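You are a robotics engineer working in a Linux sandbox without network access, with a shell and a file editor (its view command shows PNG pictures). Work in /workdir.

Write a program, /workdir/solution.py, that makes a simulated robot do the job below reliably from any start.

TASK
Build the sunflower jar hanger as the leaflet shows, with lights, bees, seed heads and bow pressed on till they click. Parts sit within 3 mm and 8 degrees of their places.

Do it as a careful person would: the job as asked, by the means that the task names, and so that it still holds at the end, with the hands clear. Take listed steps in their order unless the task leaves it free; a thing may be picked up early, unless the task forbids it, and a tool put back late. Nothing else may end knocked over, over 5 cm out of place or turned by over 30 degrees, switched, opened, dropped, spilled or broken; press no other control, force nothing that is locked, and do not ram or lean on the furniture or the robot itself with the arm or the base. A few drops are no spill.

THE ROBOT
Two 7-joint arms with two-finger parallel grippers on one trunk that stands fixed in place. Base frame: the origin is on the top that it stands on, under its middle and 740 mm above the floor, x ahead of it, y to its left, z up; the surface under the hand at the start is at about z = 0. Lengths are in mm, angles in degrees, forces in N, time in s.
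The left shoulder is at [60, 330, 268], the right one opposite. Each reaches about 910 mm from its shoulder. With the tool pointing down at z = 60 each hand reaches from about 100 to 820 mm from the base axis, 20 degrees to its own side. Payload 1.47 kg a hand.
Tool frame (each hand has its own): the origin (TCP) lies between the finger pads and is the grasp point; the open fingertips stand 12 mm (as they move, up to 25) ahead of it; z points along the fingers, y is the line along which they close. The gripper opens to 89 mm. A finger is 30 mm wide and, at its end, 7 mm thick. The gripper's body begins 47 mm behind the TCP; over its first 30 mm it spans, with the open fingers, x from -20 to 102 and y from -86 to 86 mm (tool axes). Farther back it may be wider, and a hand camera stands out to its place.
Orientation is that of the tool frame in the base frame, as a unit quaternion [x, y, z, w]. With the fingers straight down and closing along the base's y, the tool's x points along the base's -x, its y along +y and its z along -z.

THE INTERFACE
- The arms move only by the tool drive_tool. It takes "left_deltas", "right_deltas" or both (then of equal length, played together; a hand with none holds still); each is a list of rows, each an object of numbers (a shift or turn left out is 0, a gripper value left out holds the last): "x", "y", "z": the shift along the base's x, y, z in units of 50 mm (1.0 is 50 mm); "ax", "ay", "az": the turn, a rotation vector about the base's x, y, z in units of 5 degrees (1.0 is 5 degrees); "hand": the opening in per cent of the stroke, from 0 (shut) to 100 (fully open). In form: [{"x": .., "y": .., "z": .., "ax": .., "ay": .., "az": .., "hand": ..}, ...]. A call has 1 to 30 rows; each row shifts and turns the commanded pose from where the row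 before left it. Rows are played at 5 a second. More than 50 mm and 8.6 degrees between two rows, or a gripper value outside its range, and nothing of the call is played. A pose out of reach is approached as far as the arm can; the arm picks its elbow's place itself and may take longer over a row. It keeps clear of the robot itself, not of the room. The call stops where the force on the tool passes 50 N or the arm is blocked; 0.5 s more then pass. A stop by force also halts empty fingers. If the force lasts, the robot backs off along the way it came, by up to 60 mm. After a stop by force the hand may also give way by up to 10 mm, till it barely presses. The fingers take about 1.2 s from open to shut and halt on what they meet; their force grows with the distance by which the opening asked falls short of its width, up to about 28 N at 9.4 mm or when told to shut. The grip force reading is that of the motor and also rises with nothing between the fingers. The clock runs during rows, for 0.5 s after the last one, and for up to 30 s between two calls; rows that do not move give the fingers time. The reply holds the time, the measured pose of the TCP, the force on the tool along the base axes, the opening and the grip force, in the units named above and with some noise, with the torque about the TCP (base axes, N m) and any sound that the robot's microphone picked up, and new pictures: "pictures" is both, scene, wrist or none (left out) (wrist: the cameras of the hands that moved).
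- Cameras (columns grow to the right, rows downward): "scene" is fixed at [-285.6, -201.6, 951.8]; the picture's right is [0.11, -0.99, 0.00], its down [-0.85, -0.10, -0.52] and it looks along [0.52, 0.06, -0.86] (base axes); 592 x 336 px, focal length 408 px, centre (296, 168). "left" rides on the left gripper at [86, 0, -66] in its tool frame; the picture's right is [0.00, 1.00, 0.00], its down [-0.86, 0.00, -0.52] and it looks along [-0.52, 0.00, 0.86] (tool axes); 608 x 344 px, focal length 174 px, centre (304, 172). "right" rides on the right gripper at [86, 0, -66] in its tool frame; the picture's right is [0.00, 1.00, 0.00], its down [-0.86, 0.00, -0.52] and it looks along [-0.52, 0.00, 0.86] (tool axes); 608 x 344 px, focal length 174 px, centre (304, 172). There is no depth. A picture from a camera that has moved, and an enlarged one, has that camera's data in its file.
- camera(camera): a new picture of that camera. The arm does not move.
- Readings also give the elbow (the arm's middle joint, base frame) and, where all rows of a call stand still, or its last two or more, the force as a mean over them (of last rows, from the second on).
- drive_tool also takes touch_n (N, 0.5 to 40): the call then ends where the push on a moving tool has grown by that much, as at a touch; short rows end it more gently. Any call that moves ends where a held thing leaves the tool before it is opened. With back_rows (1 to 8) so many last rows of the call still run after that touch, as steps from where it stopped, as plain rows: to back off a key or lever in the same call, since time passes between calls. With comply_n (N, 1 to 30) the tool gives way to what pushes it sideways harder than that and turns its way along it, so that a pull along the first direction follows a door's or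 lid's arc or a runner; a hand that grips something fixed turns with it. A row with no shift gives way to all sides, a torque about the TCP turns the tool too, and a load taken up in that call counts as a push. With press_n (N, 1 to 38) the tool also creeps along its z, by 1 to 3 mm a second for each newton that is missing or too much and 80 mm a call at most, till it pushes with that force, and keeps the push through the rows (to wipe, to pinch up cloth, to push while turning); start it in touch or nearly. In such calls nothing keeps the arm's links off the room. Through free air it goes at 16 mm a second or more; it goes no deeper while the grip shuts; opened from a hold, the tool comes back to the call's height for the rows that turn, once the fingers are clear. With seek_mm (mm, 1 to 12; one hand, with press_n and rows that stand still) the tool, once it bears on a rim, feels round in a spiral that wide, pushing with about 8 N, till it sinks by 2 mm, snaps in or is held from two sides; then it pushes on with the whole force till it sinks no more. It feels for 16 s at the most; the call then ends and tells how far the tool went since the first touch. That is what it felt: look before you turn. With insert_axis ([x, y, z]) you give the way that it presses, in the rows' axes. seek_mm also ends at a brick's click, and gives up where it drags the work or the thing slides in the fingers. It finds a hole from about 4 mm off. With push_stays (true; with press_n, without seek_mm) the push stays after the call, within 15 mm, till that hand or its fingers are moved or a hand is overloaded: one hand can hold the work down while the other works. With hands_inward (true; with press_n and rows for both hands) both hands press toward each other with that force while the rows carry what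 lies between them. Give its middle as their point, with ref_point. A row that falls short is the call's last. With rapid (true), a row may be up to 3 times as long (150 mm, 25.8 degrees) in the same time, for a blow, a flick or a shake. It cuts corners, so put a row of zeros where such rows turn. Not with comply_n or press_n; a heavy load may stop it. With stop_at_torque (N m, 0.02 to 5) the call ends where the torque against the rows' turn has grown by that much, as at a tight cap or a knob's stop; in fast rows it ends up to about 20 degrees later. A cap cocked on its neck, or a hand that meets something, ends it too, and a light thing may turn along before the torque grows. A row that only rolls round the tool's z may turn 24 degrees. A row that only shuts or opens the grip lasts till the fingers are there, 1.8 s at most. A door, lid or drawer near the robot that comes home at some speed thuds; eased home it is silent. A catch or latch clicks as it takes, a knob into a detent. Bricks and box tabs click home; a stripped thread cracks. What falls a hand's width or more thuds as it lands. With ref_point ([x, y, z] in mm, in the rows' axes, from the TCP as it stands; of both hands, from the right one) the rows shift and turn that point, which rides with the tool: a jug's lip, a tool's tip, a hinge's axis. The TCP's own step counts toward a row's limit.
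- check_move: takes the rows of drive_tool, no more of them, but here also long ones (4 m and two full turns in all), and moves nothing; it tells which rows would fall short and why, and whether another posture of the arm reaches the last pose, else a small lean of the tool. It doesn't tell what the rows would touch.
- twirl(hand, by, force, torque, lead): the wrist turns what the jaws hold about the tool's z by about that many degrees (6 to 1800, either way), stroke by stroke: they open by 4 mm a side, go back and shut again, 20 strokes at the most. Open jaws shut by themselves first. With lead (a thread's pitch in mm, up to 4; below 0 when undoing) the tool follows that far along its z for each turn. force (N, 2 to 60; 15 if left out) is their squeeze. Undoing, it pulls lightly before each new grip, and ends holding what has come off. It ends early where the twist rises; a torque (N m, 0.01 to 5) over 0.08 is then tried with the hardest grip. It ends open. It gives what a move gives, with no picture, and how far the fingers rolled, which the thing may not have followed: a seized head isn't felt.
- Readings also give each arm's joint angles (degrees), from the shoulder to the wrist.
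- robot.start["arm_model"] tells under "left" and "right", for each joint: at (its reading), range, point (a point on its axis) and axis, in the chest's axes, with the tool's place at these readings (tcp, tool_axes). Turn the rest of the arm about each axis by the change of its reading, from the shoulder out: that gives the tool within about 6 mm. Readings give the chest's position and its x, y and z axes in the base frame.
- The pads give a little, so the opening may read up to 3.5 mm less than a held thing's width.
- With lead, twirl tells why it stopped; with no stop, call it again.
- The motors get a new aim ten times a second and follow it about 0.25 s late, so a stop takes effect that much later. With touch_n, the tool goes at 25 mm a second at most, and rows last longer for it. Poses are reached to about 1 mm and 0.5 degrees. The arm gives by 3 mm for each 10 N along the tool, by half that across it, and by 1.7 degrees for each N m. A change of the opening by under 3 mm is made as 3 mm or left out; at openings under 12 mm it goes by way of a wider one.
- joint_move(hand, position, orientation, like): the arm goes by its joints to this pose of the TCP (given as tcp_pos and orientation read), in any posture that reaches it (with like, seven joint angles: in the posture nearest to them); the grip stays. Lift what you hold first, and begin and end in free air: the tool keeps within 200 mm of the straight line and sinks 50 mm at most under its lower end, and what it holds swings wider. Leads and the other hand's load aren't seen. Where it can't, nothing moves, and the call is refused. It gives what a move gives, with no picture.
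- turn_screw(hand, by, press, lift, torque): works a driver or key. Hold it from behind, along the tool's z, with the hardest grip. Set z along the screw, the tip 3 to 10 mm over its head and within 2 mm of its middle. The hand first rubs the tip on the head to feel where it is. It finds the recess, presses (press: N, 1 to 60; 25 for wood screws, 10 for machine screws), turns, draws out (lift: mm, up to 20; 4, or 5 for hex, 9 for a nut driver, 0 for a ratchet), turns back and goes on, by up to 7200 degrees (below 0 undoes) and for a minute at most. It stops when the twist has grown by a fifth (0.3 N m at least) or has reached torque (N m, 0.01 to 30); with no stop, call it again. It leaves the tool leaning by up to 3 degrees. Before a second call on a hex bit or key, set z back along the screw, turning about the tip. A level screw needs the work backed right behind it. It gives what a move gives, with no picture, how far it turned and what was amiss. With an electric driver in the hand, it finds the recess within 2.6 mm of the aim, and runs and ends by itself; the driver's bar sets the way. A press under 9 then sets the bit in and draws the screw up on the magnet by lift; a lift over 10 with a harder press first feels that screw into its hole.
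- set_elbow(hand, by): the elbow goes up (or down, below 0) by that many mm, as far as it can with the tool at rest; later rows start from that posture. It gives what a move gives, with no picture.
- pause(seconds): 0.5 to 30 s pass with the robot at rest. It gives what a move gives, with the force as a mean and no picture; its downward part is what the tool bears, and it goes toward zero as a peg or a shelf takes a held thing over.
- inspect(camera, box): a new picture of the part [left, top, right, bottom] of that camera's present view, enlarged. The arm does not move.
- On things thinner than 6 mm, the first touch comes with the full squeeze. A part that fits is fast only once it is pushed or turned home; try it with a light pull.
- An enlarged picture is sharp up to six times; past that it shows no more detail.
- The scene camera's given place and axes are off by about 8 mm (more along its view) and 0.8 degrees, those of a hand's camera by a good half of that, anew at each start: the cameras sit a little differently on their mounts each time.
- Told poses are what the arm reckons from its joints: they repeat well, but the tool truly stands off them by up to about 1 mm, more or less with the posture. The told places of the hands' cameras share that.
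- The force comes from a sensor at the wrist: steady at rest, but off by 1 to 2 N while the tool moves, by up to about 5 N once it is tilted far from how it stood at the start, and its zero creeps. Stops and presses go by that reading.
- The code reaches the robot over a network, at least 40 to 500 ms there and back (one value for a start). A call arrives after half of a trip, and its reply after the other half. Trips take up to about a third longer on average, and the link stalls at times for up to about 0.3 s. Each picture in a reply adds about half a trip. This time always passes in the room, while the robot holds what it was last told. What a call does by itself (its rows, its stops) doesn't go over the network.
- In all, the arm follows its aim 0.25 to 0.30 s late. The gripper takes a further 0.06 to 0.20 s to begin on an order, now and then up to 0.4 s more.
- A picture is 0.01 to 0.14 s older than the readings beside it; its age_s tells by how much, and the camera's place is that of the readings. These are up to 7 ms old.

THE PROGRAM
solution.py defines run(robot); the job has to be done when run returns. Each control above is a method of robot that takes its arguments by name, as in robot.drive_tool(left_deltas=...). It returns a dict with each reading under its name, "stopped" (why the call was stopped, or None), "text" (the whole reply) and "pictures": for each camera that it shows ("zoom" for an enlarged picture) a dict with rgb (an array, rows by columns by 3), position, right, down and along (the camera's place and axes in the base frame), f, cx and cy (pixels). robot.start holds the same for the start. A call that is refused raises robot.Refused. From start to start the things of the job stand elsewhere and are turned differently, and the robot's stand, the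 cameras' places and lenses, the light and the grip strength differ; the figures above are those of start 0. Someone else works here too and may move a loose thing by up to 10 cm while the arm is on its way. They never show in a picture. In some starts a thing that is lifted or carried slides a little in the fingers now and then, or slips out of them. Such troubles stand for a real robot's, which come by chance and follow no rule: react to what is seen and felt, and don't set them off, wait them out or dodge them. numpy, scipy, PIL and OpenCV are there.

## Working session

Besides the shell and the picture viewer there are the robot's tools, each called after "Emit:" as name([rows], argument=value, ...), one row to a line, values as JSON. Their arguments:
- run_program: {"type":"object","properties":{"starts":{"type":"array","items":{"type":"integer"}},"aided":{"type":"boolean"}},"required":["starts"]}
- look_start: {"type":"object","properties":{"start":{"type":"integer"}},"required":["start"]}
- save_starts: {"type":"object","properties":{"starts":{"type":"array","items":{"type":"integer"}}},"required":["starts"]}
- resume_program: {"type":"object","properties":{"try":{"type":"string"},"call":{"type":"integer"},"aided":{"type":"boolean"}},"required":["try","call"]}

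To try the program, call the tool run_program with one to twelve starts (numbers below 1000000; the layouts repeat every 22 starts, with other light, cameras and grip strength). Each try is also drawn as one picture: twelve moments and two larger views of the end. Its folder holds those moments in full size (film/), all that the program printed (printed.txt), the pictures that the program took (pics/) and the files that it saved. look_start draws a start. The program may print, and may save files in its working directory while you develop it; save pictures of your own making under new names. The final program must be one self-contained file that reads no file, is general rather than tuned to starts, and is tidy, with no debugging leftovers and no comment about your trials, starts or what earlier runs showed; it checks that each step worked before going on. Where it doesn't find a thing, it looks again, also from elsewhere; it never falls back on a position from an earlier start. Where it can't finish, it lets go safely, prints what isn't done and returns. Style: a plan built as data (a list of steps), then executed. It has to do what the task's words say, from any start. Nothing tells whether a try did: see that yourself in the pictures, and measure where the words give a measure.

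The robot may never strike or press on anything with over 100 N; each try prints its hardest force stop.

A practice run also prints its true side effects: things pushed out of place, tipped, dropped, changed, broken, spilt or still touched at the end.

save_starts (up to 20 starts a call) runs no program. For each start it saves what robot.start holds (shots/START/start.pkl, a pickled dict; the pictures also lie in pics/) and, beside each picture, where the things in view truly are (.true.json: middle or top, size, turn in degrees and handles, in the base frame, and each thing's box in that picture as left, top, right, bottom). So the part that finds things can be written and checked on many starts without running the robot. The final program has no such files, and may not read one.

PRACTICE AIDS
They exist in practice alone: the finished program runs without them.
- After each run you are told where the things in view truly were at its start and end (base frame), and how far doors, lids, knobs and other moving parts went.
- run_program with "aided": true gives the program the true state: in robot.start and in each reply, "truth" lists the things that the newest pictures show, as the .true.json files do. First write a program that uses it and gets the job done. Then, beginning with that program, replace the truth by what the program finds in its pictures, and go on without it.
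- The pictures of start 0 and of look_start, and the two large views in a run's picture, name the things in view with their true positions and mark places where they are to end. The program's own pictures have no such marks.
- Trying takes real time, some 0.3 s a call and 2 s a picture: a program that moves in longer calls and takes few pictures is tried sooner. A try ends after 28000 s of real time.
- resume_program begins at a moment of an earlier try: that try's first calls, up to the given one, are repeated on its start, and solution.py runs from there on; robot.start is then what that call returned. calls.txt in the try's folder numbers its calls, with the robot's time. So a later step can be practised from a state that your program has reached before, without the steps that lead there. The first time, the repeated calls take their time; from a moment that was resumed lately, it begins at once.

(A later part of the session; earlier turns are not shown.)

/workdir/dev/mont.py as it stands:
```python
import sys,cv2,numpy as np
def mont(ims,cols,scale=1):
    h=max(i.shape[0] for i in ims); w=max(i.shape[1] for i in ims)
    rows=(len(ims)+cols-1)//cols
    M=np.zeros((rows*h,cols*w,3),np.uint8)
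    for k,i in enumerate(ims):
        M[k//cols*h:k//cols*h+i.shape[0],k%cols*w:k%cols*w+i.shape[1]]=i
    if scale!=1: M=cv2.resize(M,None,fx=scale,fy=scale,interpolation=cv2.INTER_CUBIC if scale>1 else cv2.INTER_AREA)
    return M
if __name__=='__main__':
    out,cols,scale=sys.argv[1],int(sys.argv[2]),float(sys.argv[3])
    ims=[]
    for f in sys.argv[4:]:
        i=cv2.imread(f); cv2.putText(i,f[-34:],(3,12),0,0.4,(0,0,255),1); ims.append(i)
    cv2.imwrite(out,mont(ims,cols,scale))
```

View /workdir/v/a.png

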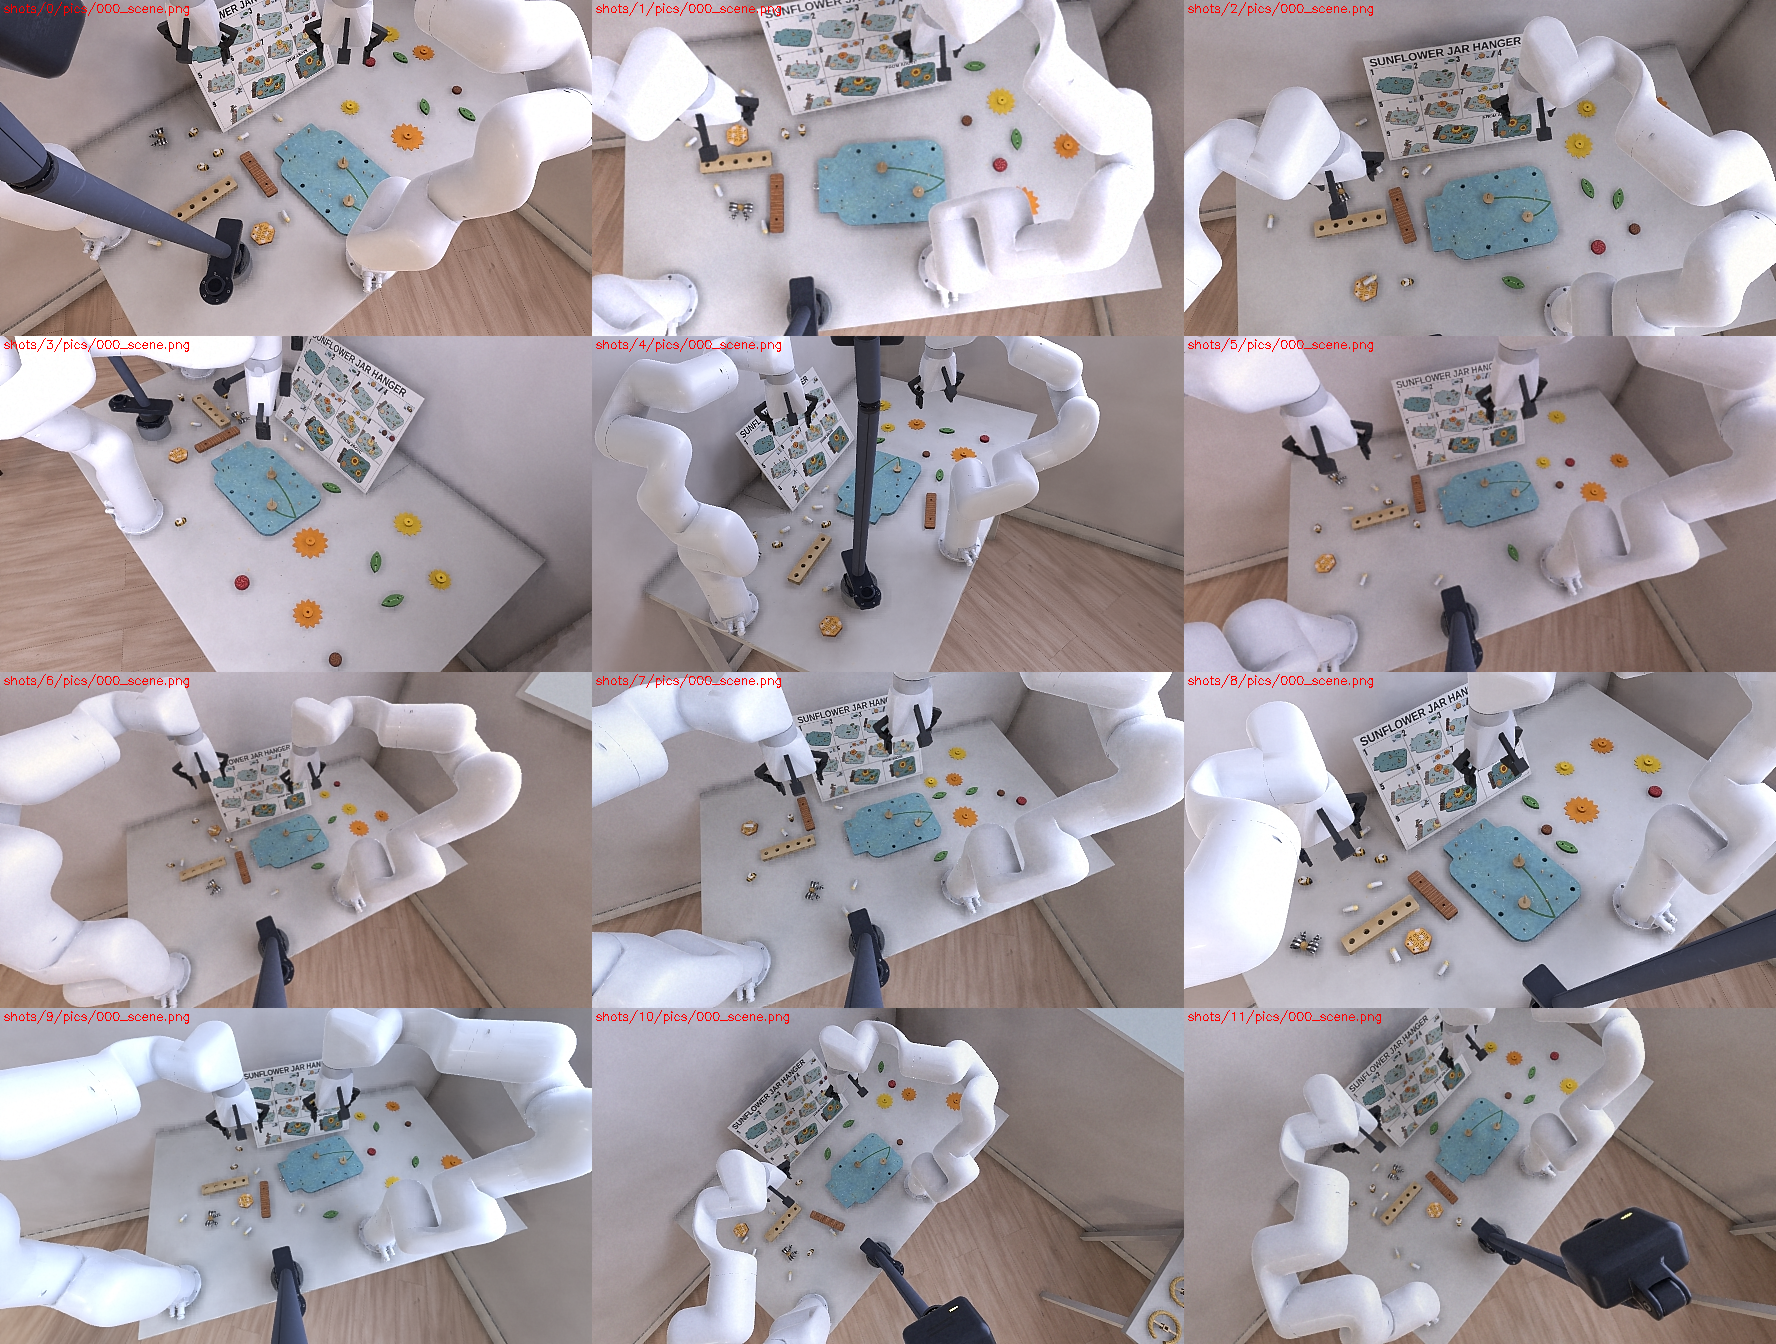

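View /workdir/v/b.png

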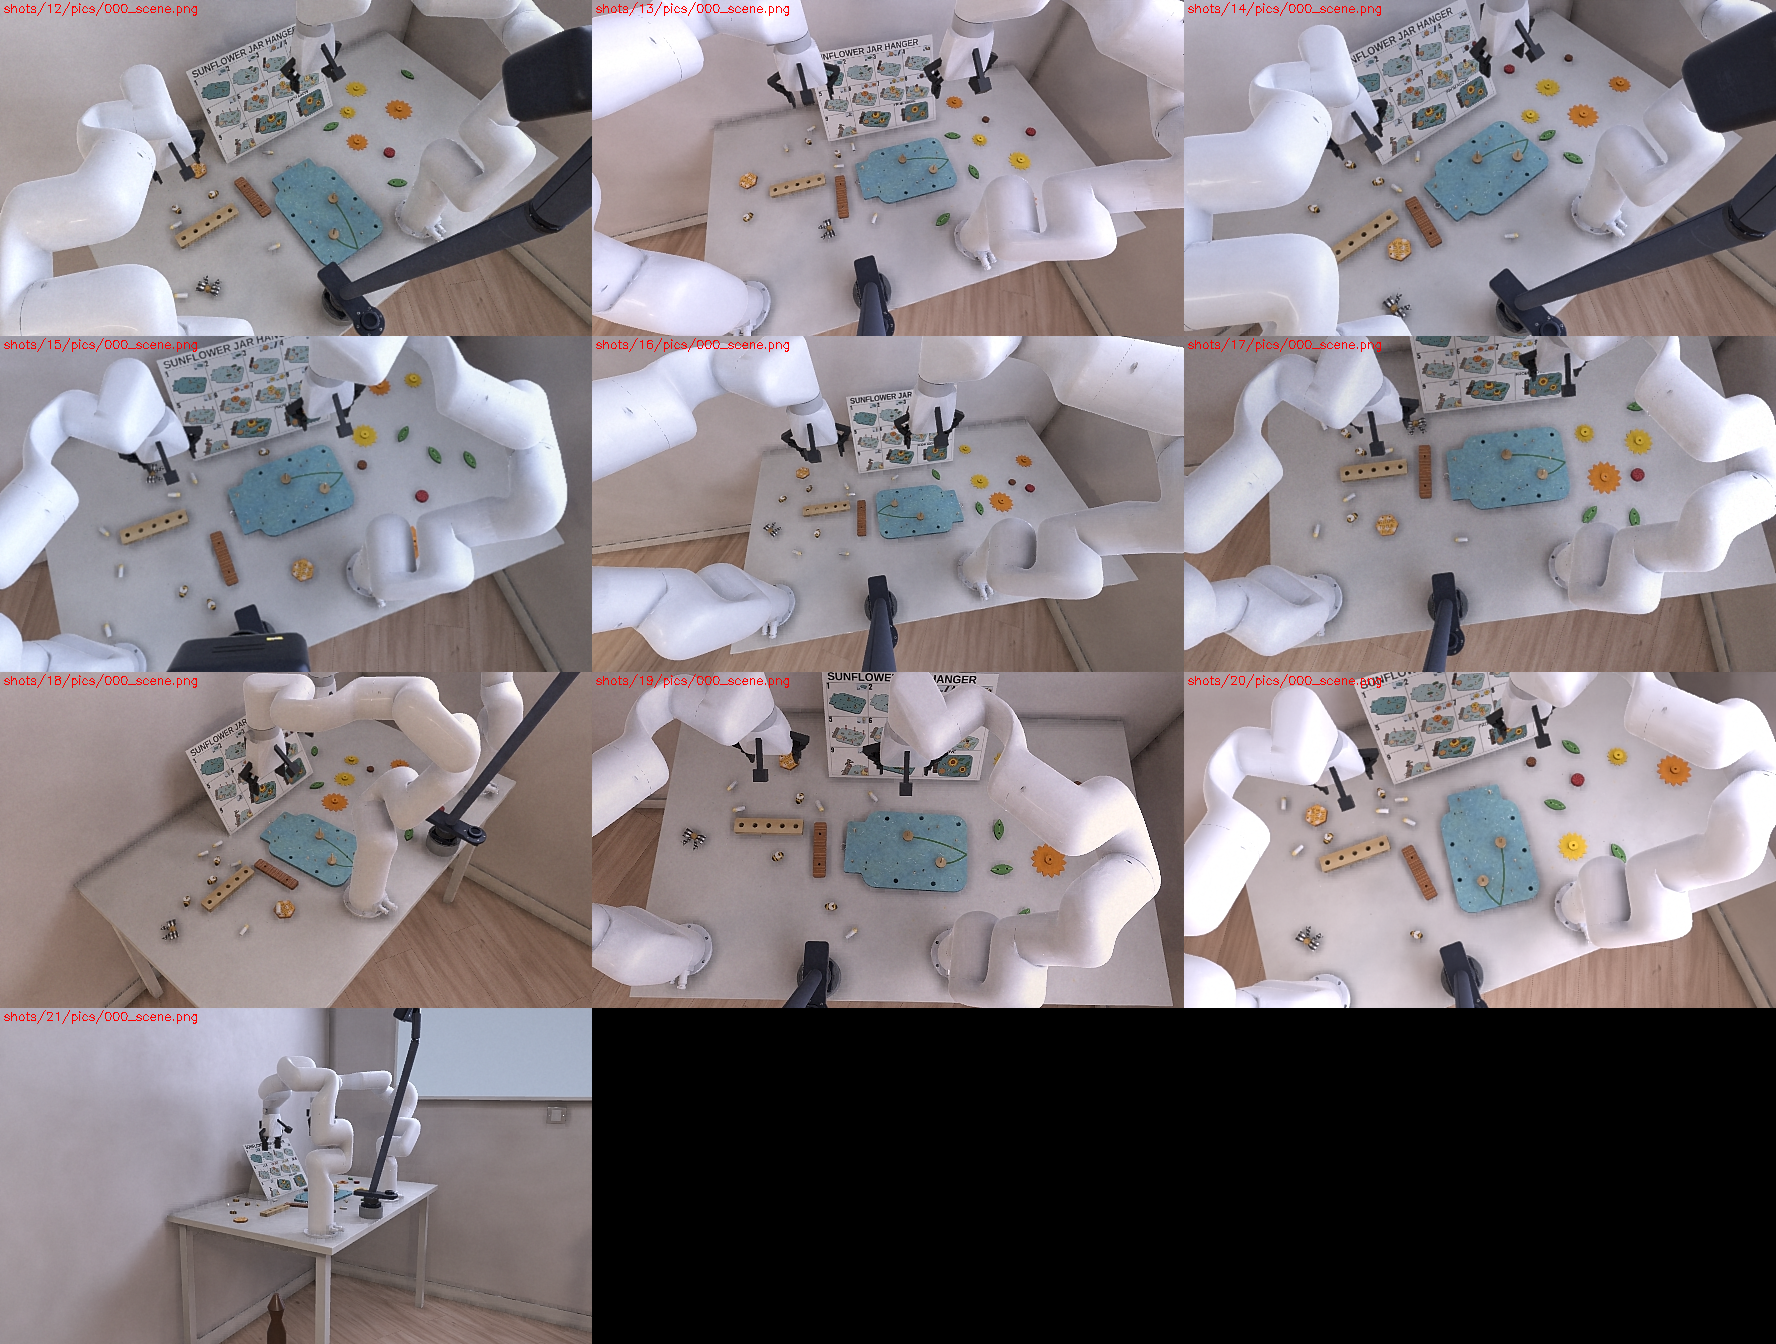

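View /workdir/v/c.png

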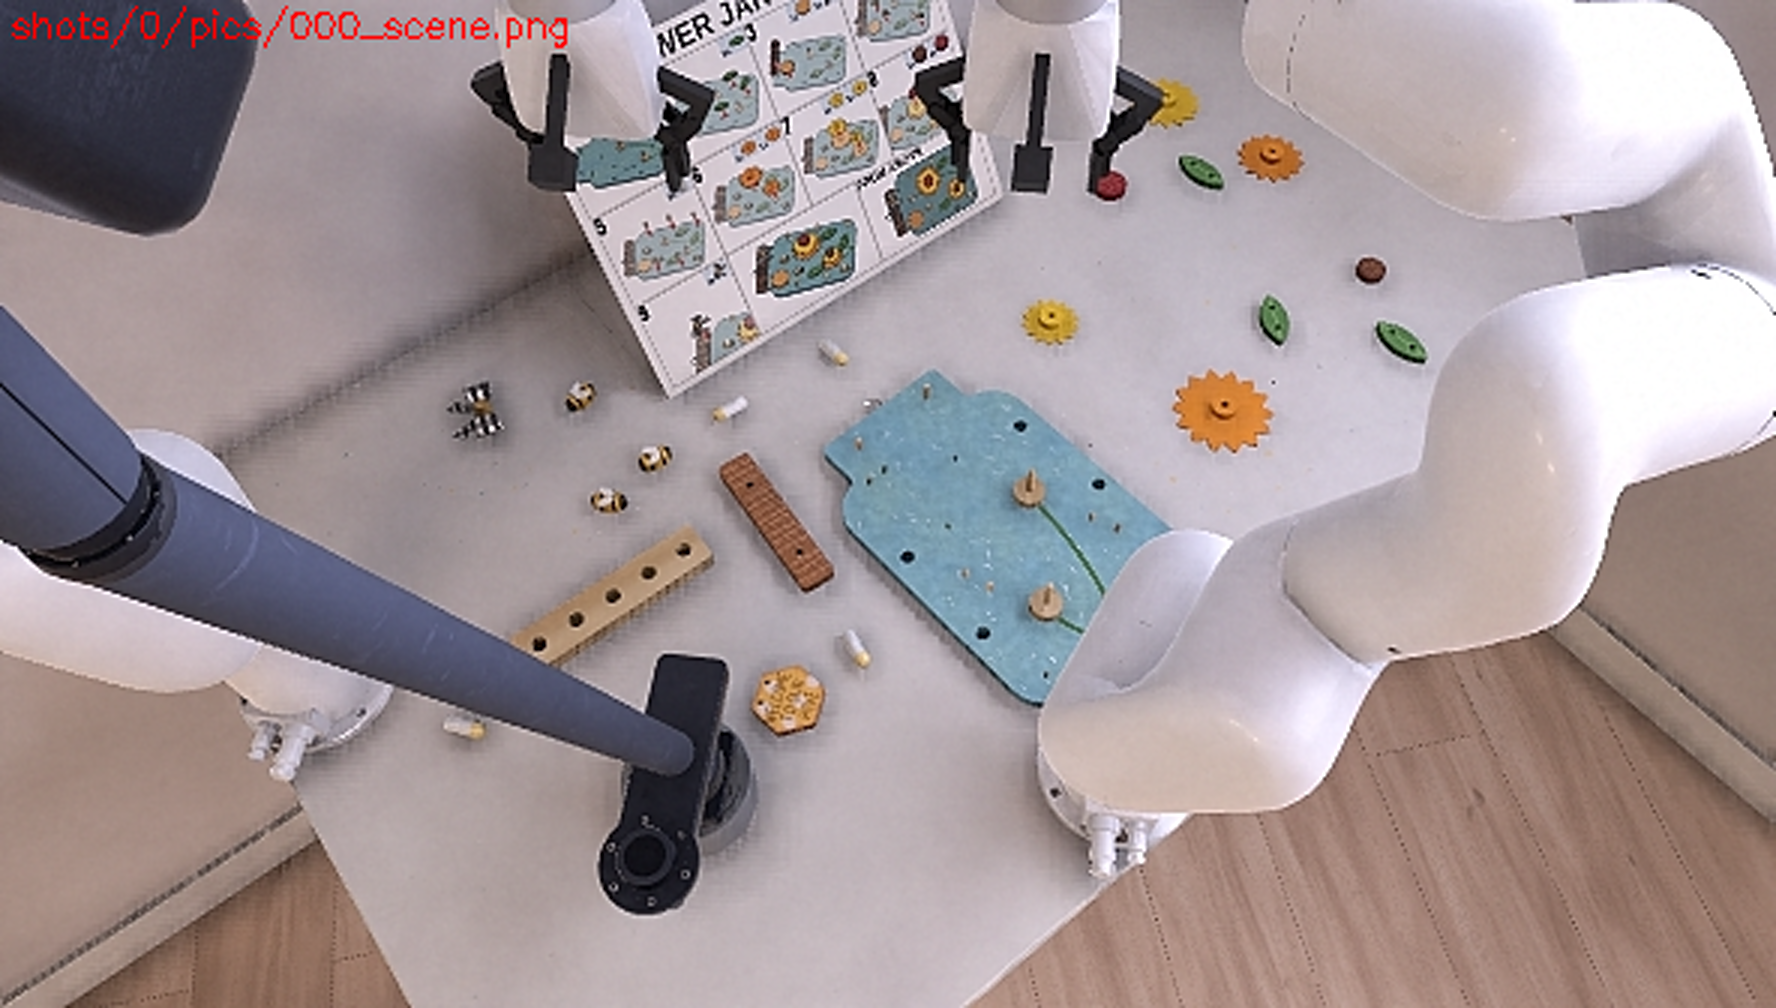

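```bash
cd /workdir; cat > dev/truthall.py <<'E'
import json,glob,collections
def load(s):
    out=[]
    for f in glob.glob(f'/workdir/shots/{s}/pics/*.true.json'):
        d=json.load(open(f))
        for t in d['things']:
            k=(t['name'],tuple(t.get('centre',t.get('top',[]))))
            if k not in [(o['name'],tuple(o.get('centre',o.get('top',[])))) for o in out]: out.append(t)
        for k in d: 
            if k not in('things','time_s'): print('KEY',k,d[k])
    return out
if __name__=='__main__':
  for s in range(22):
    T=load(s)
    print(s,dict(collections.Counter(t['name'] for t in T)))
  for s in (1,3,12,21):
    print(s)
    for t in load(s): print('  ',{k:v for k,v in t.items() if k!='box'})
E
python3 dev/truthall.py
```

```text
0 {'jar shaped board': 1, 'wooden leaf': 3, 'large orange petal ring': 1, 'large yellow petal ring': 1, 'small orange petal ring': 1, 'small yellow petal ring': 1, 'raffia band': 1, 'welcome plate': 1, 'peg light': 4, 'resin bee': 2}
1 {'jar shaped board': 1, 'wooden leaf': 3, 'large orange petal ring': 1, 'large yellow petal ring': 1, 'small orange petal ring': 1, 'small yellow petal ring': 1, 'raffia band': 1, 'welcome plate': 1, 'peg light': 5, 'resin bee': 1}
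2 {'jar shaped board': 1, 'wooden leaf': 3, 'large orange petal ring': 1, 'large yellow petal ring': 1, 'small orange petal ring': 1, 'small yellow petal ring': 1, 'raffia band': 1, 'welcome plate': 1, 'peg light': 5, 'resin bee': 1}
3 {'jar shaped board': 1, 'wooden leaf': 3, 'large orange petal ring': 1, 'large yellow petal ring': 1, 'small orange petal ring': 1, 'small yellow petal ring': 1, 'raffia band': 1, 'welcome plate': 1, 'peg light': 4, 'resin bee': 2}
4 {'jar shaped board': 1, 'wooden leaf': 3, 'large orange petal ring': 1, 'large yellow petal ring': 1, 'small orange petal ring': 1, 'small yellow petal ring': 1, 'raffia band': 1, 'welcome plate': 1, 'peg light': 5, 'resin bee': 1}
5 {'jar shaped board': 1, 'wooden leaf': 1, 'large orange petal ring': 1, 'large yellow petal ring': 1, 'small orange petal ring': 1, 'small yellow petal ring': 1, 'raffia band': 1, 'welcome plate': 1, 'peg light': 5, 'resin bee': 3}
6 {'jar shaped board': 1, 'wooden leaf': 2, 'large orange petal ring': 1, 'large yellow petal ring': 1, 'small orange petal ring': 1, 'small yellow petal ring': 1, 'raffia band': 1, 'welcome plate': 1, 'peg light': 4, 'resin bee': 3}
7 {'jar shaped board': 1, 'wooden leaf': 3, 'large orange petal ring': 1, 'large yellow petal ring': 1, 'small orange petal ring': 1, 'small yellow petal ring': 1, 'raffia band': 1, 'welcome plate': 1, 'peg light': 5, 'resin bee': 1}
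8 {'jar shaped board': 1, 'wooden leaf': 2, 'large orange petal ring': 1, 'large yellow petal ring': 1, 'small orange petal ring': 1, 'small yellow petal ring': 1, 'raffia band': 1, 'welcome plate': 1, 'peg light': 5, 'resin bee': 2}
9 {'jar shaped board': 1, 'wooden leaf': 3, 'large orange petal ring': 1, 'large yellow petal ring': 1, 'small orange petal ring': 1, 'small yellow petal ring': 1, 'raffia band': 1, 'welcome plate': 1, 'peg light': 5, 'resin bee': 1}
10 {'jar shaped board': 1, 'wooden leaf': 3, 'large orange petal ring': 1, 'large yellow petal ring': 1, 'small orange petal ring': 1, 'small yellow petal ring': 1, 'raffia band': 1, 'welcome plate': 1, 'peg light': 5, 'resin bee': 1}
11 {'jar shaped board': 1, 'wooden leaf': 3, 'large yellow petal ring': 1, 'small orange petal ring': 1, 'small yellow petal ring': 1, 'raffia band': 1, 'welcome plate': 1, 'peg light': 5, 'resin bee': 2}
12 {'jar shaped board': 1, 'wooden leaf': 3, 'large orange petal ring': 1, 'large yellow petal ring': 1, 'small orange petal ring': 1, 'small yellow petal ring': 1, 'raffia band': 1, 'welcome plate': 1, 'peg light': 5, 'resin bee': 1}
13 {'jar shaped board': 1, 'wooden leaf': 3, 'large orange petal ring': 1, 'large yellow petal ring': 1, 'small orange petal ring': 1, 'small yellow petal ring': 1, 'raffia band': 1, 'welcome plate': 1, 'peg light': 5, 'resin bee': 1}
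14 {'jar shaped board': 1, 'wooden leaf': 2, 'large orange petal ring': 1, 'large yellow petal ring': 1, 'small orange petal ring': 1, 'small yellow petal ring': 1, 'raffia band': 1, 'welcome plate': 1, 'peg light': 5, 'resin bee': 2}
15 {'jar shaped board': 1, 'wooden leaf': 3, 'large orange petal ring': 1, 'large yellow petal ring': 1, 'small orange petal ring': 1, 'small yellow petal ring': 1, 'raffia band': 1, 'welcome plate': 1, 'peg light': 5, 'resin bee': 1}
16 {'jar shaped board': 1, 'wooden leaf': 3, 'large orange petal ring': 1, 'large yellow petal ring': 1, 'small orange petal ring': 1, 'small yellow petal ring': 1, 'raffia band': 1, 'welcome plate': 1, 'peg light': 5, 'resin bee': 1}
17 {'jar shaped board': 1, 'wooden leaf': 3, 'large orange petal ring': 1, 'large yellow petal ring': 1, 'small orange petal ring': 1, 'small yellow petal ring': 1, 'raffia band': 1, 'welcome plate': 1, 'peg light': 5, 'resin bee': 1}
18 {'jar shaped board': 1, 'wooden leaf': 3, 'large orange petal ring': 1, 'large yellow petal ring': 1, 'small orange petal ring': 1, 'small yellow petal ring': 1, 'raffia band': 1, 'welcome plate': 1, 'peg light': 5, 'resin bee': 1}
19 {'jar shaped board': 1, 'wooden leaf': 3, 'large orange petal ring': 1, 'large yellow petal ring': 1, 'small orange petal ring': 1, 'small yellow petal ring': 1, 'raffia band': 1, 'welcome plate': 1, 'peg light': 5, 'resin bee': 1}
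20 {'jar shaped board': 1, 'wooden leaf': 3, 'large orange petal ring': 1, 'large yellow petal ring': 1, 'small orange petal ring': 1, 'small yellow petal ring': 1, 'raffia band': 1, 'welcome plate': 1, 'peg light': 5, 'resin bee': 1}
21 {'jar shaped board': 1, 'wooden leaf': 2, 'large orange petal ring': 1, 'large yellow petal ring': 1, 'small orange petal ring': 1, 'small yellow petal ring': 1, 'raffia band': 1, 'welcome plate': 1, 'peg light': 3, 'resin bee': 3, 'red seed head': 1}
1
   {'name': 'jar shaped board', 'centre': [287.0, -195.0, 27.0], 'size': [338.0, 210.0, 53.0], 'yaw': -94.0, 'tilt': 0, 'foot_top_z': [0.0, 53.0]}
   {'name': 'wooden leaf', 'centre': [579.0, -492.0, 5.0], 'size': [60.0, 26.0, 9.0], 'yaw': 87.0, 'tilt': 0, 'foot_top_z': [0.0, 9.0]}
   {'name': 'wooden leaf', 'centre': [360.0, -567.0, 5.0], 'size': [60.0, 26.0, 9.0], 'yaw': 175.0, 'tilt': 0, 'foot_top_z': [0.0, 9.0]}
   {'name': 'wooden leaf', 'centre': [607.0, -681.0, 5.0], 'size': [60.0, 26.0, 9.0], 'yaw': -30.0, 'tilt': 0, 'foot_top_z': [0.0, 9.0]}
   {'name': 'large orange petal ring', 'centre': [190.0, -546.0, 6.0], 'size': [96.0, 94.0, 12.0], 'yaw': -101.0, 'tilt': 0, 'foot_top_z': [0.0, 12.0]}
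   {'name': 'large yellow petal ring', 'centre': [470.0, -547.0, 6.0], 'size': [80.0, 78.0, 12.0], 'yaw': -93.0, 'tilt': 0, 'foot_top_z': [0.0, 12.0]}
   {'name': 'small orange petal ring', 'centre': [327.0, -694.0, 6.0], 'size': [72.0, 70.0, 12.0], 'yaw': 91.0, 'tilt': 0, 'foot_top_z': [0.0, 12.0]}
   {'name': 'small yellow petal ring', 'centre': [679.0, -507.0, 6.0], 'size': [58.0, 57.0, 12.0], 'yaw': 163.0, 'tilt': 0, 'foot_top_z': [0.0, 12.0]}
   {'name': 'raffia band', 'centre': [266.0, 64.0, 6.0], 'size': [32.0, 150.0, 11.0], 'yaw': -93.0, 'tilt': 0, 'foot_top_z': [0.0, 11.0]}
   {'name': 'welcome plate', 'centre': [457.0, 156.0, 5.0], 'size': [61.0, 54.0, 9.0], 'yaw': -179.0, 'tilt': 0, 'foot_top_z': [0.0, 9.0]}
   {'name': 'peg light', 'centre': [453.0, 276.0, 6.0], 'size': [13.0, 13.0, 34.0], 'yaw': 34.0, 'tilt': 89, 'foot_top_z': [-2.0, 14.0]}
   {'name': 'peg light', 'centre': [209.0, 100.0, 6.0], 'size': [13.0, 13.0, 34.0], 'yaw': 100.0, 'tilt': 89, 'foot_top_z': [-2.0, 14.0]}
   {'name': 'peg light', 'centre': [524.0, 230.0, 6.0], 'size': [13.0, 13.0, 34.0], 'yaw': 59.0, 'tilt': 89, 'foot_top_z': [-2.0, 14.0]}
   {'name': 'peg light', 'centre': [573.0, 127.0, 6.0], 'size': [13.0, 13.0, 34.0], 'yaw': 148.0, 'tilt': 89, 'foot_top_z': [-2.0, 14.0]}
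   {'name': 'peg light', 'centre': [317.0, 209.0, 6.0], 'size': [13.0, 13.0, 34.0], 'yaw': 116.0, 'tilt': 89, 'foot_top_z': [-2.0, 14.0]}
   {'name': 'resin bee', 'centre': [578.0, 215.0, 7.0], 'size': [32.0, 19.0, 15.0], 'yaw': -160.0, 'tilt': 0, 'foot_top_z': [0.0, 15.0]}
3
   {'name': 'jar shaped board', 'centre': [364.0, -181.0, 27.0], 'size': [338.0, 210.0, 53.0], 'yaw': -45.0, 'tilt': 0, 'foot_top_z': [0.0, 53.0]}
   {'name': 'wooden leaf', 'centre': [693.0, -409.0, 5.0], 'size': [60.0, 26.0, 9.0], 'yaw': -96.0, 'tilt': 0, 'foot_top_z': [0.0, 9.0]}
   {'name': 'wooden leaf', 'centre': [572.0, -181.0, 5.0], 'size': [60.0, 26.0, 9.0], 'yaw': 157.0, 'tilt': 0, 'foot_top_z': [0.0, 9.0]}
   {'name': 'wooden leaf', 'centre': [731.0, -509.0, 5.0], 'size': [60.0, 26.0, 9.0], 'yaw': -155.0, 'tilt': 0, 'foot_top_z': [0.0, 9.0]}
   {'name': 'large orange petal ring', 'centre': [525.0, -368.0, 6.0], 'size': [96.0, 94.0, 12.0], 'yaw': -34.0, 'tilt': 0, 'foot_top_z': [0.0, 12.0]}
   {'name': 'large yellow petal ring', 'centre': [782.0, -282.0, 6.0], 'size': [80.0, 78.0, 12.0], 'yaw': -161.0, 'tilt': 0, 'foot_top_z': [0.0, 12.0]}
   {'name': 'small orange petal ring', 'centre': [533.0, -560.0, 6.0], 'size': [72.0, 70.0, 12.0], 'yaw': 41.0, 'tilt': 0, 'foot_top_z': [0.0, 12.0]}
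   {'name': 'small yellow petal ring', 'centre': [850.0, -440.0, 6.0], 'size': [58.0, 57.0, 12.0], 'yaw': -124.0, 'tilt': 0, 'foot_top_z': [0.0, 12.0]}
   {'name': 'raffia band', 'centre': [208.0, -25.0, 6.0], 'size': [32.0, 150.0, 11.0], 'yaw': -47.0, 'tilt': 0, 'foot_top_z': [0.0, 11.0]}
   {'name': 'welcome plate', 'centre': [103.0, -105.0, 5.0], 'size': [61.0, 54.0, 9.0], 'yaw': 40.0, 'tilt': 0, 'foot_top_z': [0.0, 9.0]}
   {'name': 'peg light', 'centre': [301.0, 158.0, 6.0], 'size': [13.0, 13.0, 34.0], 'yaw': 45.0, 'tilt': 89, 'foot_top_z': [-2.0, 14.0]}
   {'name': 'peg light', 'centre': [124.0, 34.0, 6.0], 'size': [13.0, 13.0, 34.0], 'yaw': -91.0, 'tilt': 89, 'foot_top_z': [-2.0, 14.0]}
   {'name': 'peg light', 'centre': [467.0, -32.0, 6.0], 'size': [13.0, 13.0, 34.0], 'yaw': 53.0, 'tilt': 89, 'foot_top_z': [-2.0, 14.0]}
   {'name': 'peg light', 'centre': [417.0, 8.0, 6.0], 'size': [13.0, 13.0, 34.0], 'yaw': -176.0, 'tilt': 89, 'foot_top_z': [-2.0, 14.0]}
   {'name': 'resin bee', 'centre': [41.0, 160.0, 7.0], 'size': [32.0, 19.0, 15.0], 'yaw': -49.0, 'tilt': 0, 'foot_top_z': [0.0, 15.0]}
   {'name': 'resin bee', 'centre': [175.0, -342.0, 7.0], 'size': [32.0, 19.0, 15.0], 'yaw': 42.0, 'tilt': 0, 'foot_top_z': [0.0, 15.0]}
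12
   {'name': 'jar shaped board', 'centre': [253.0, -134.0, 27.0], 'size': [338.0, 210.0, 53.0], 'yaw': 179.0, 'tilt': 0, 'foot_top_z': [0.0, 53.0]}
   {'name': 'wooden leaf', 'centre': [466.0, -345.0, 5.0], 'size': [60.0, 26.0, 9.0], 'yaw': 83.0, 'tilt': 0, 'foot_top_z': [0.0, 9.0]}
   {'name': 'wooden leaf', 'centre': [177.0, -367.0, 5.0], 'size': [60.0, 26.0, 9.0], 'yaw': 53.0, 'tilt': 0, 'foot_top_z': [0.0, 9.0]}
   {'name': 'wooden leaf', 'centre': [497.0, -731.0, 5.0], 'size': [60.0, 26.0, 9.0], 'yaw': 6.0, 'tilt': 0, 'foot_top_z': [0.0, 9.0]}
   {'name': 'large orange petal ring', 'centre': [391.0, -584.0, 6.0], 'size': [96.0, 94.0, 12.0], 'yaw': -63.0, 'tilt': 0, 'foot_top_z': [0.0, 12.0]}
   {'name': 'large yellow petal ring', 'centre': [552.0, -531.0, 6.0], 'size': [80.0, 78.0, 12.0], 'yaw': -3.0, 'tilt': 0, 'foot_top_z': [0.0, 12.0]}
   {'name': 'small orange petal ring', 'centre': [367.0, -374.0, 6.0], 'size': [72.0, 70.0, 12.0], 'yaw': 17.0, 'tilt': 0, 'foot_top_z': [0.0, 12.0]}
   {'name': 'small yellow petal ring', 'centre': [484.0, -433.0, 6.0], 'size': [58.0, 57.0, 12.0], 'yaw': 85.0, 'tilt': 0, 'foot_top_z': [0.0, 12.0]}
   {'name': 'raffia band', 'centre': [390.0, 10.0, 6.0], 'size': [32.0, 150.0, 11.0], 'yaw': -88.0, 'tilt': 0, 'foot_top_z': [0.0, 11.0]}
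   {'name': 'welcome plate', 'centre': [568.0, 95.0, 5.0], 'size': [61.0, 54.0, 9.0], 'yaw': 157.0, 'tilt': 0, 'foot_top_z': [0.0, 9.0]}
   {'name': 'peg light', 'centre': [550.0, 299.0, 6.0], 'size': [13.0, 13.0, 34.0], 'yaw': 35.0, 'tilt': 89, 'foot_top_z': [-2.0, 14.0]}
   {'name': 'peg light', 'centre': [253.0, 310.0, 6.0], 'size': [13.0, 13.0, 34.0], 'yaw': 150.0, 'tilt': 89, 'foot_top_z': [-2.0, 14.0]}
   {'name': 'peg light', 'centre': [436.0, 232.0, 6.0], 'size': [13.0, 13.0, 34.0], 'yaw': -177.0, 'tilt': 89, 'foot_top_z': [-2.0, 14.0]}
   {'name': 'peg light', 'centre': [223.0, 48.0, 6.0], 'size': [13.0, 13.0, 34.0], 'yaw': 165.0, 'tilt': 89, 'foot_top_z': [-2.0, 14.0]}
   {'name': 'peg light', 'centre': [497.0, -116.0, 6.0], 'size': [13.0, 13.0, 34.0], 'yaw': 132.0, 'tilt': 89, 'foot_top_z': [-2.0, 14.0]}
   {'name': 'resin bee', 'centre': [479.0, 207.0, 7.0], 'size': [32.0, 19.0, 15.0], 'yaw': -161.0, 'tilt': 0, 'foot_top_z': [0.0, 15.0]}
21
   {'name': 'jar shaped board', 'centre': [356.0, -209.0, 27.0], 'size': [338.0, 210.0, 53.0], 'yaw': -91.0, 'tilt': 0, 'foot_top_z': [0.0, 53.0]}
   {'name': 'wooden leaf', 'centre': [234.0, -609.0, 5.0], 'size': [60.0, 26.0, 9.0], 'yaw': 110.0, 'tilt': 0, 'foot_top_z': [0.0, 9.0]}
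   {'name': 'wooden leaf', 'centre': [445.0, -729.0, 5.0], 'size': [60.0, 26.0, 9.0], 'yaw': 138.0, 'tilt': 0, 'foot_top_z': [0.0, 9.0]}
   {'name': 'large orange petal ring', 'centre': [567.0, -520.0, 6.0], 'size': [96.0, 94.0, 12.0], 'yaw': 38.0, 'tilt': 0, 'foot_top_z': [0.0, 12.0]}
   {'name': 'large yellow petal ring', 'centre': [259.0, -478.0, 6.0], 'size': [80.0, 78.0, 12.0], 'yaw': -164.0, 'tilt': 0, 'foot_top_z': [0.0, 12.0]}
   {'name': 'small orange petal ring', 'centre': [438.0, -608.0, 6.0], 'size': [72.0, 70.0, 12.0], 'yaw': 84.0, 'tilt': 0, 'foot_top_z': [0.0, 12.0]}
   {'name': 'small yellow petal ring', 'centre': [422.0, -479.0, 6.0], 'size': [58.0, 57.0, 12.0], 'yaw': -96.0, 'tilt': 0, 'foot_top_z': [0.0, 12.0]}
   {'name': 'raffia band', 'centre': [342.0, 16.0, 6.0], 'size': [32.0, 150.0, 11.0], 'yaw': -78.0, 'tilt': 0, 'foot_top_z': [0.0, 11.0]}
   {'name': 'welcome plate', 'centre': [418.0, 356.0, 5.0], 'size': [61.0, 54.0, 9.0], 'yaw': -133.0, 'tilt': 0, 'foot_top_z': [0.0, 9.0]}
   {'name': 'peg light', 'centre': [500.0, -8.0, 6.0], 'size': [13.0, 13.0, 34.0], 'yaw': 3.0, 'tilt': 89, 'foot_top_z': [-2.0, 14.0]}
   {'name': 'peg light', 'centre': [519.0, 109.0, 6.0], 'size': [13.0, 13.0, 34.0], 'yaw': 61.0, 'tilt': 89, 'foot_top_z': [-2.0, 14.0]}
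   {'name': 'peg light', 'centre': [630.0, 190.0, 6.0], 'size': [13.0, 13.0, 34.0], 'yaw': 45.0, 'tilt': 89, 'foot_top_z': [-2.0, 14.0]}
   {'name': 'resin bee', 'centre': [657.0, 96.0, 7.0], 'size': [32.0, 19.0, 15.0], 'yaw': 28.0, 'tilt': 0, 'foot_top_z': [0.0, 15.0]}
   {'name': 'resin bee', 'centre': [521.0, 281.0, 7.0], 'size': [32.0, 19.0, 15.0], 'yaw': 17.0, 'tilt': 0, 'foot_top_z': [0.0, 15.0]}
   {'name': 'resin bee', 'centre': [564.0, 125.0, 7.0], 'size': [32.0, 19.0, 15.0], 'yaw': -96.0, 'tilt': 0, 'foot_top_z': [0.0, 15.0]}
   {'name': 'red seed head', 'centre': [360.0, -636.0, 6.0], 'size': [36.0, 36.0, 12.0], 'yaw': 83.0, 'tilt': 0, 'foot_top_z': [0.0, 12.0]}
```

```bash
cd /workdir; cat > solution.py <<'E'
import numpy as np, cv2
def run(robot):
    print(robot.start.get('truth'))
    r=robot.drive_tool(left_deltas=[dict(y=0.8,x=-0.2,z=0.1)]*5,right_deltas=[dict(y=-0.8,x=-0.2,z=0.1)]*5,pictures='both')
    print(r['text'])
    for k,b in enumerate([[140,0,340,140],[180,0,280,70],[250,0,350,70],[180,60,280,130],[250,50,350,120],[260,110,400,240],[140,110,290,250]]):
        r=robot.inspect(camera='scene',box=b)
        print(r['text'], r['pictures']['zoom']['rgb'].shape,r['pictures']['zoom']['f'])
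E
```

```text
(no output)
```

Emit:
run_program(starts=[0], aided=true)

```text
start 0: the program ran to its end; ended at 4 s after 8 calls; force stops 0; side effects: none; picture: runs/003_start0/film.png
truly, at the start (base frame, mm): jar shaped board middle [281.0, -212.0, 27.0], turned -131.0 degrees; wooden leaf middle [533.0, -471.0, 5.0], turned -169.0 degrees; wooden leaf middle [519.0, -592.0, 5.0], turned 46.0 degrees; wooden leaf middle [729.0, -403.0, 5.0], turned 49.0 degrees; large orange petal ring middle [420.0, -420.0, 6.0], turned 91.0 degrees; large yellow petal ring middle [837.0, -364.0, 6.0], turned 106.0 degrees; small orange petal ring middle [762.0, -477.0, 6.0], turned -149.0 degrees; small yellow petal ring middle [510.0, -254.0, 6.0], turned -154.0 degrees; raffia band middle [252.0, -22.0, 6.0], turned -49.0 degrees; welcome plate middle [86.0, -62.0, 5.0], turned -7.0 degrees; peg light middle [137.0, -111.0, 6.0], turned 123.0 degrees; peg light middle [32.0, 195.0, 6.0], turned 167.0 degrees; peg light middle [367.0, 41.0, 6.0], turned 39.0 degrees; peg light middle [445.0, -48.0, 6.0], turned 132.0 degrees; resin bee middle [255.0, 130.0, 7.0], turned -83.0 degrees; resin bee middle [365.0, 185.0, 7.0], turned 146.0 degrees
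truly, at the end (base frame, mm): jar shaped board middle [281.0, -212.0, 27.0], turned -131.0 degrees; wooden leaf middle [533.0, -471.0, 5.0], turned -169.0 degrees; wooden leaf middle [519.0, -592.0, 5.0], turned 46.0 degrees; wooden leaf middle [729.0, -403.0, 5.0], turned 49.0 degrees; large orange petal ring middle [420.0, -420.0, 6.0], turned 91.0 degrees; large yellow petal ring middle [837.0, -364.0, 6.0], turned 106.0 degrees; small orange petal ring middle [762.0, -477.0, 6.0], turned -149.0 degrees; small yellow petal ring middle [510.0, -254.0, 6.0], turned -154.0 degrees; raffia band middle [252.0, -22.0, 6.0], turned -49.0 degrees; welcome plate middle [86.0, -62.0, 5.0], turned -7.0 degrees; peg light middle [137.0, -111.0, 6.0], turned 123.0 degrees; peg light middle [32.0, 195.0, 6.0], turned 167.0 degrees; peg light middle [367.0, 41.0, 6.0], turned 39.0 degrees; peg light middle [445.0, -48.0, 6.0], turned 132.0 degrees; resin bee middle [255.0, 130.0, 7.0], turned -83.0 degrees; resin bee middle [365.0, 185.0, 7.0], turned 146.0 degrees
etal ring', 'centre': [510.0, -254.0, 6.0], 'size': [58.0, 57.0, 12.0], 'yaw': -154.0, 'tilt': 0, 'foot_top_z': [0.0, 12.0]}, {'name': 'raffia band', 'centre': [252.0, -22.0, 6.0], 'size': [32.0, 150.0, 11.0], 'yaw': -49.0, 'tilt': 0, 'foot_top_z': [0.0, 11.0]}, {'name': 'welcome plate', 'centre': [86.0, -62.0, 5.0], 'size': [61.0, 54.0, 9.0], 'yaw': -7.0, 'tilt': 0, 'foot_top_z': [0.0, 9.0]}, {'name': 'peg light', 'centre': [137.0, -111.0, 6.0], 'size': [13.0, 13.0, 34.0], 'yaw': 123.0, 'tilt': 89, 'foot_top_z': [-2.0, 14.0]}, {'name': 'peg light', 'centre': [32.0, 195.0, 6.0], 'size': [13.0, 13.0, 34.0], 'yaw': 167.0, 'tilt': 89, 'foot_top_z': [-2.0, 14.0]}, {'name': 'peg light', 'centre': [367.0, 41.0, 6.0], 'size':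 [13.0, 13.0, 34.0], 'yaw': 39.0, 'tilt': 89, 'foot_top_z': [-2.0, 14.0]}, {'name': 'peg light', 'centre': [445.0, -48.0, 6.0], 'size': [13.0, 13.0, 34.0], 'yaw': 132.0, 'tilt': 89, 'foot_top_z': [-2.0, 14.0]}, {'name': 'resin bee', 'centre': [255.0, 130.0, 7.0], 'size': [32.0, 19.0, 15.0], 'yaw': -83.0, 'tilt': 0, 'foot_top_z': [0.0, 15.0]}, {'name': 'resin bee', 'centre': [365.0, 185.0, 7.0], 'size': [32.0, 19.0, 15.0], 'yaw': 146.0, 'tilt': 0, 'foot_top_z': [0.0, 15.0]}]
t: 1.6
left_tcp_pos: [329.0, 296.4, 321.9]
left_orientation: [0.001, 1.0, -0.003, 0.001]
left_wrist_force: [0.0, 0.1, 0.3]
left_torque: [0.0, 0.01, 0.0]
left_grip_width: 88.8
left_grip_force: 0.1
left_joint angles: [43.0, -46.4, -23.5, 135.8, -16.6, 88.0, -153.2]
left_elbow: [-57.0, 466.8, 505.1]
right_tcp_pos: [360.2, -414.2, 323.5]
right_orientation: [0.0, 1.0, 0.002, 0.001]
right_wrist_force: [-0.1, 0.1, 0.3]
right_torque: [-0.03, 0.0, -0.01]
right_grip_width: 88.8
right_grip_force: 0.1
right_joint angles: [49.4, -51.0, -41.4, 128.8, -30.9, 93.3, -161.7]
right_elbow: [-45.9, -507.0, 483.0]
left joints allow a turn about the tool's z of: [100.0, -360.0]
right joints allow a turn about the tool's z of: [360.0, -60.0]
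chest position: [0.1, 0.1, 268.0]
chest axes: [[1.0, 0.0, 0.0], [0.0, 1.0, 0.0], [0.0, 0.0, 1.0]]
2.40 times; it has an f, cx and cy of its own (336, 592, 3) 980.1
4.80 times; it has an f, cx and cy of its own (336, 592, 3) 1960.2
4.80 times; it has an f, cx and cy of its own (336, 592, 3) 1960.2
4.80 times; it has an f, cx and cy of its own (336, 592, 3) 1960.2
4.80 times; it has an f, cx and cy of its own (336, 592, 3) 1960.2
2.58 times; it has an f, cx and cy of its own (336, 592, 3) 1055.5
2.40 times; it has an f, cx and cy of its own (336, 592, 3) 980.1
```

```bash
cd /workdir; ls -R runs/003_start0; cat runs/003_start0/calls.txt; python3 dev/mont.py v/a.png 2 1.5 runs/003_start0/pics/*zoom*.png
```

```text
runs/003_start0:
calls.txt
film
film.png
pics
printed.txt
solution.py

runs/003_start0/film:
00_0s.png
01_0s.png
02_0s.png
03_2s.png
04_2s.png
05_2s.png
06_2s.png
07_2s.png
08_2s.png
09_4s.png
10_4s.png
11_4s.png

runs/003_start0/pics:
000_left.json
000_left.png
000_right.json
000_right.png
000_scene.json
000_scene.png
001_left.json
001_left.png
001_right.json
001_right.png
001_scene.json
001_scene.png
002_zoom.json
002_zoom.png
003_zoom.json
003_zoom.png
004_zoom.json
004_zoom.png
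005_zoom.json
005_zoom.png
006_zoom.json
006_zoom.png
007_zoom.json
007_zoom.png
008_zoom.json
008_zoom.png
1 1.6 s drive_tool
2 2.1 s inspect
3 2.3 s inspect
4 2.6 s inspect
5 2.8 s inspect
6 3.1 s inspect
7 3.3 s inspect
8 3.6 s inspect
```

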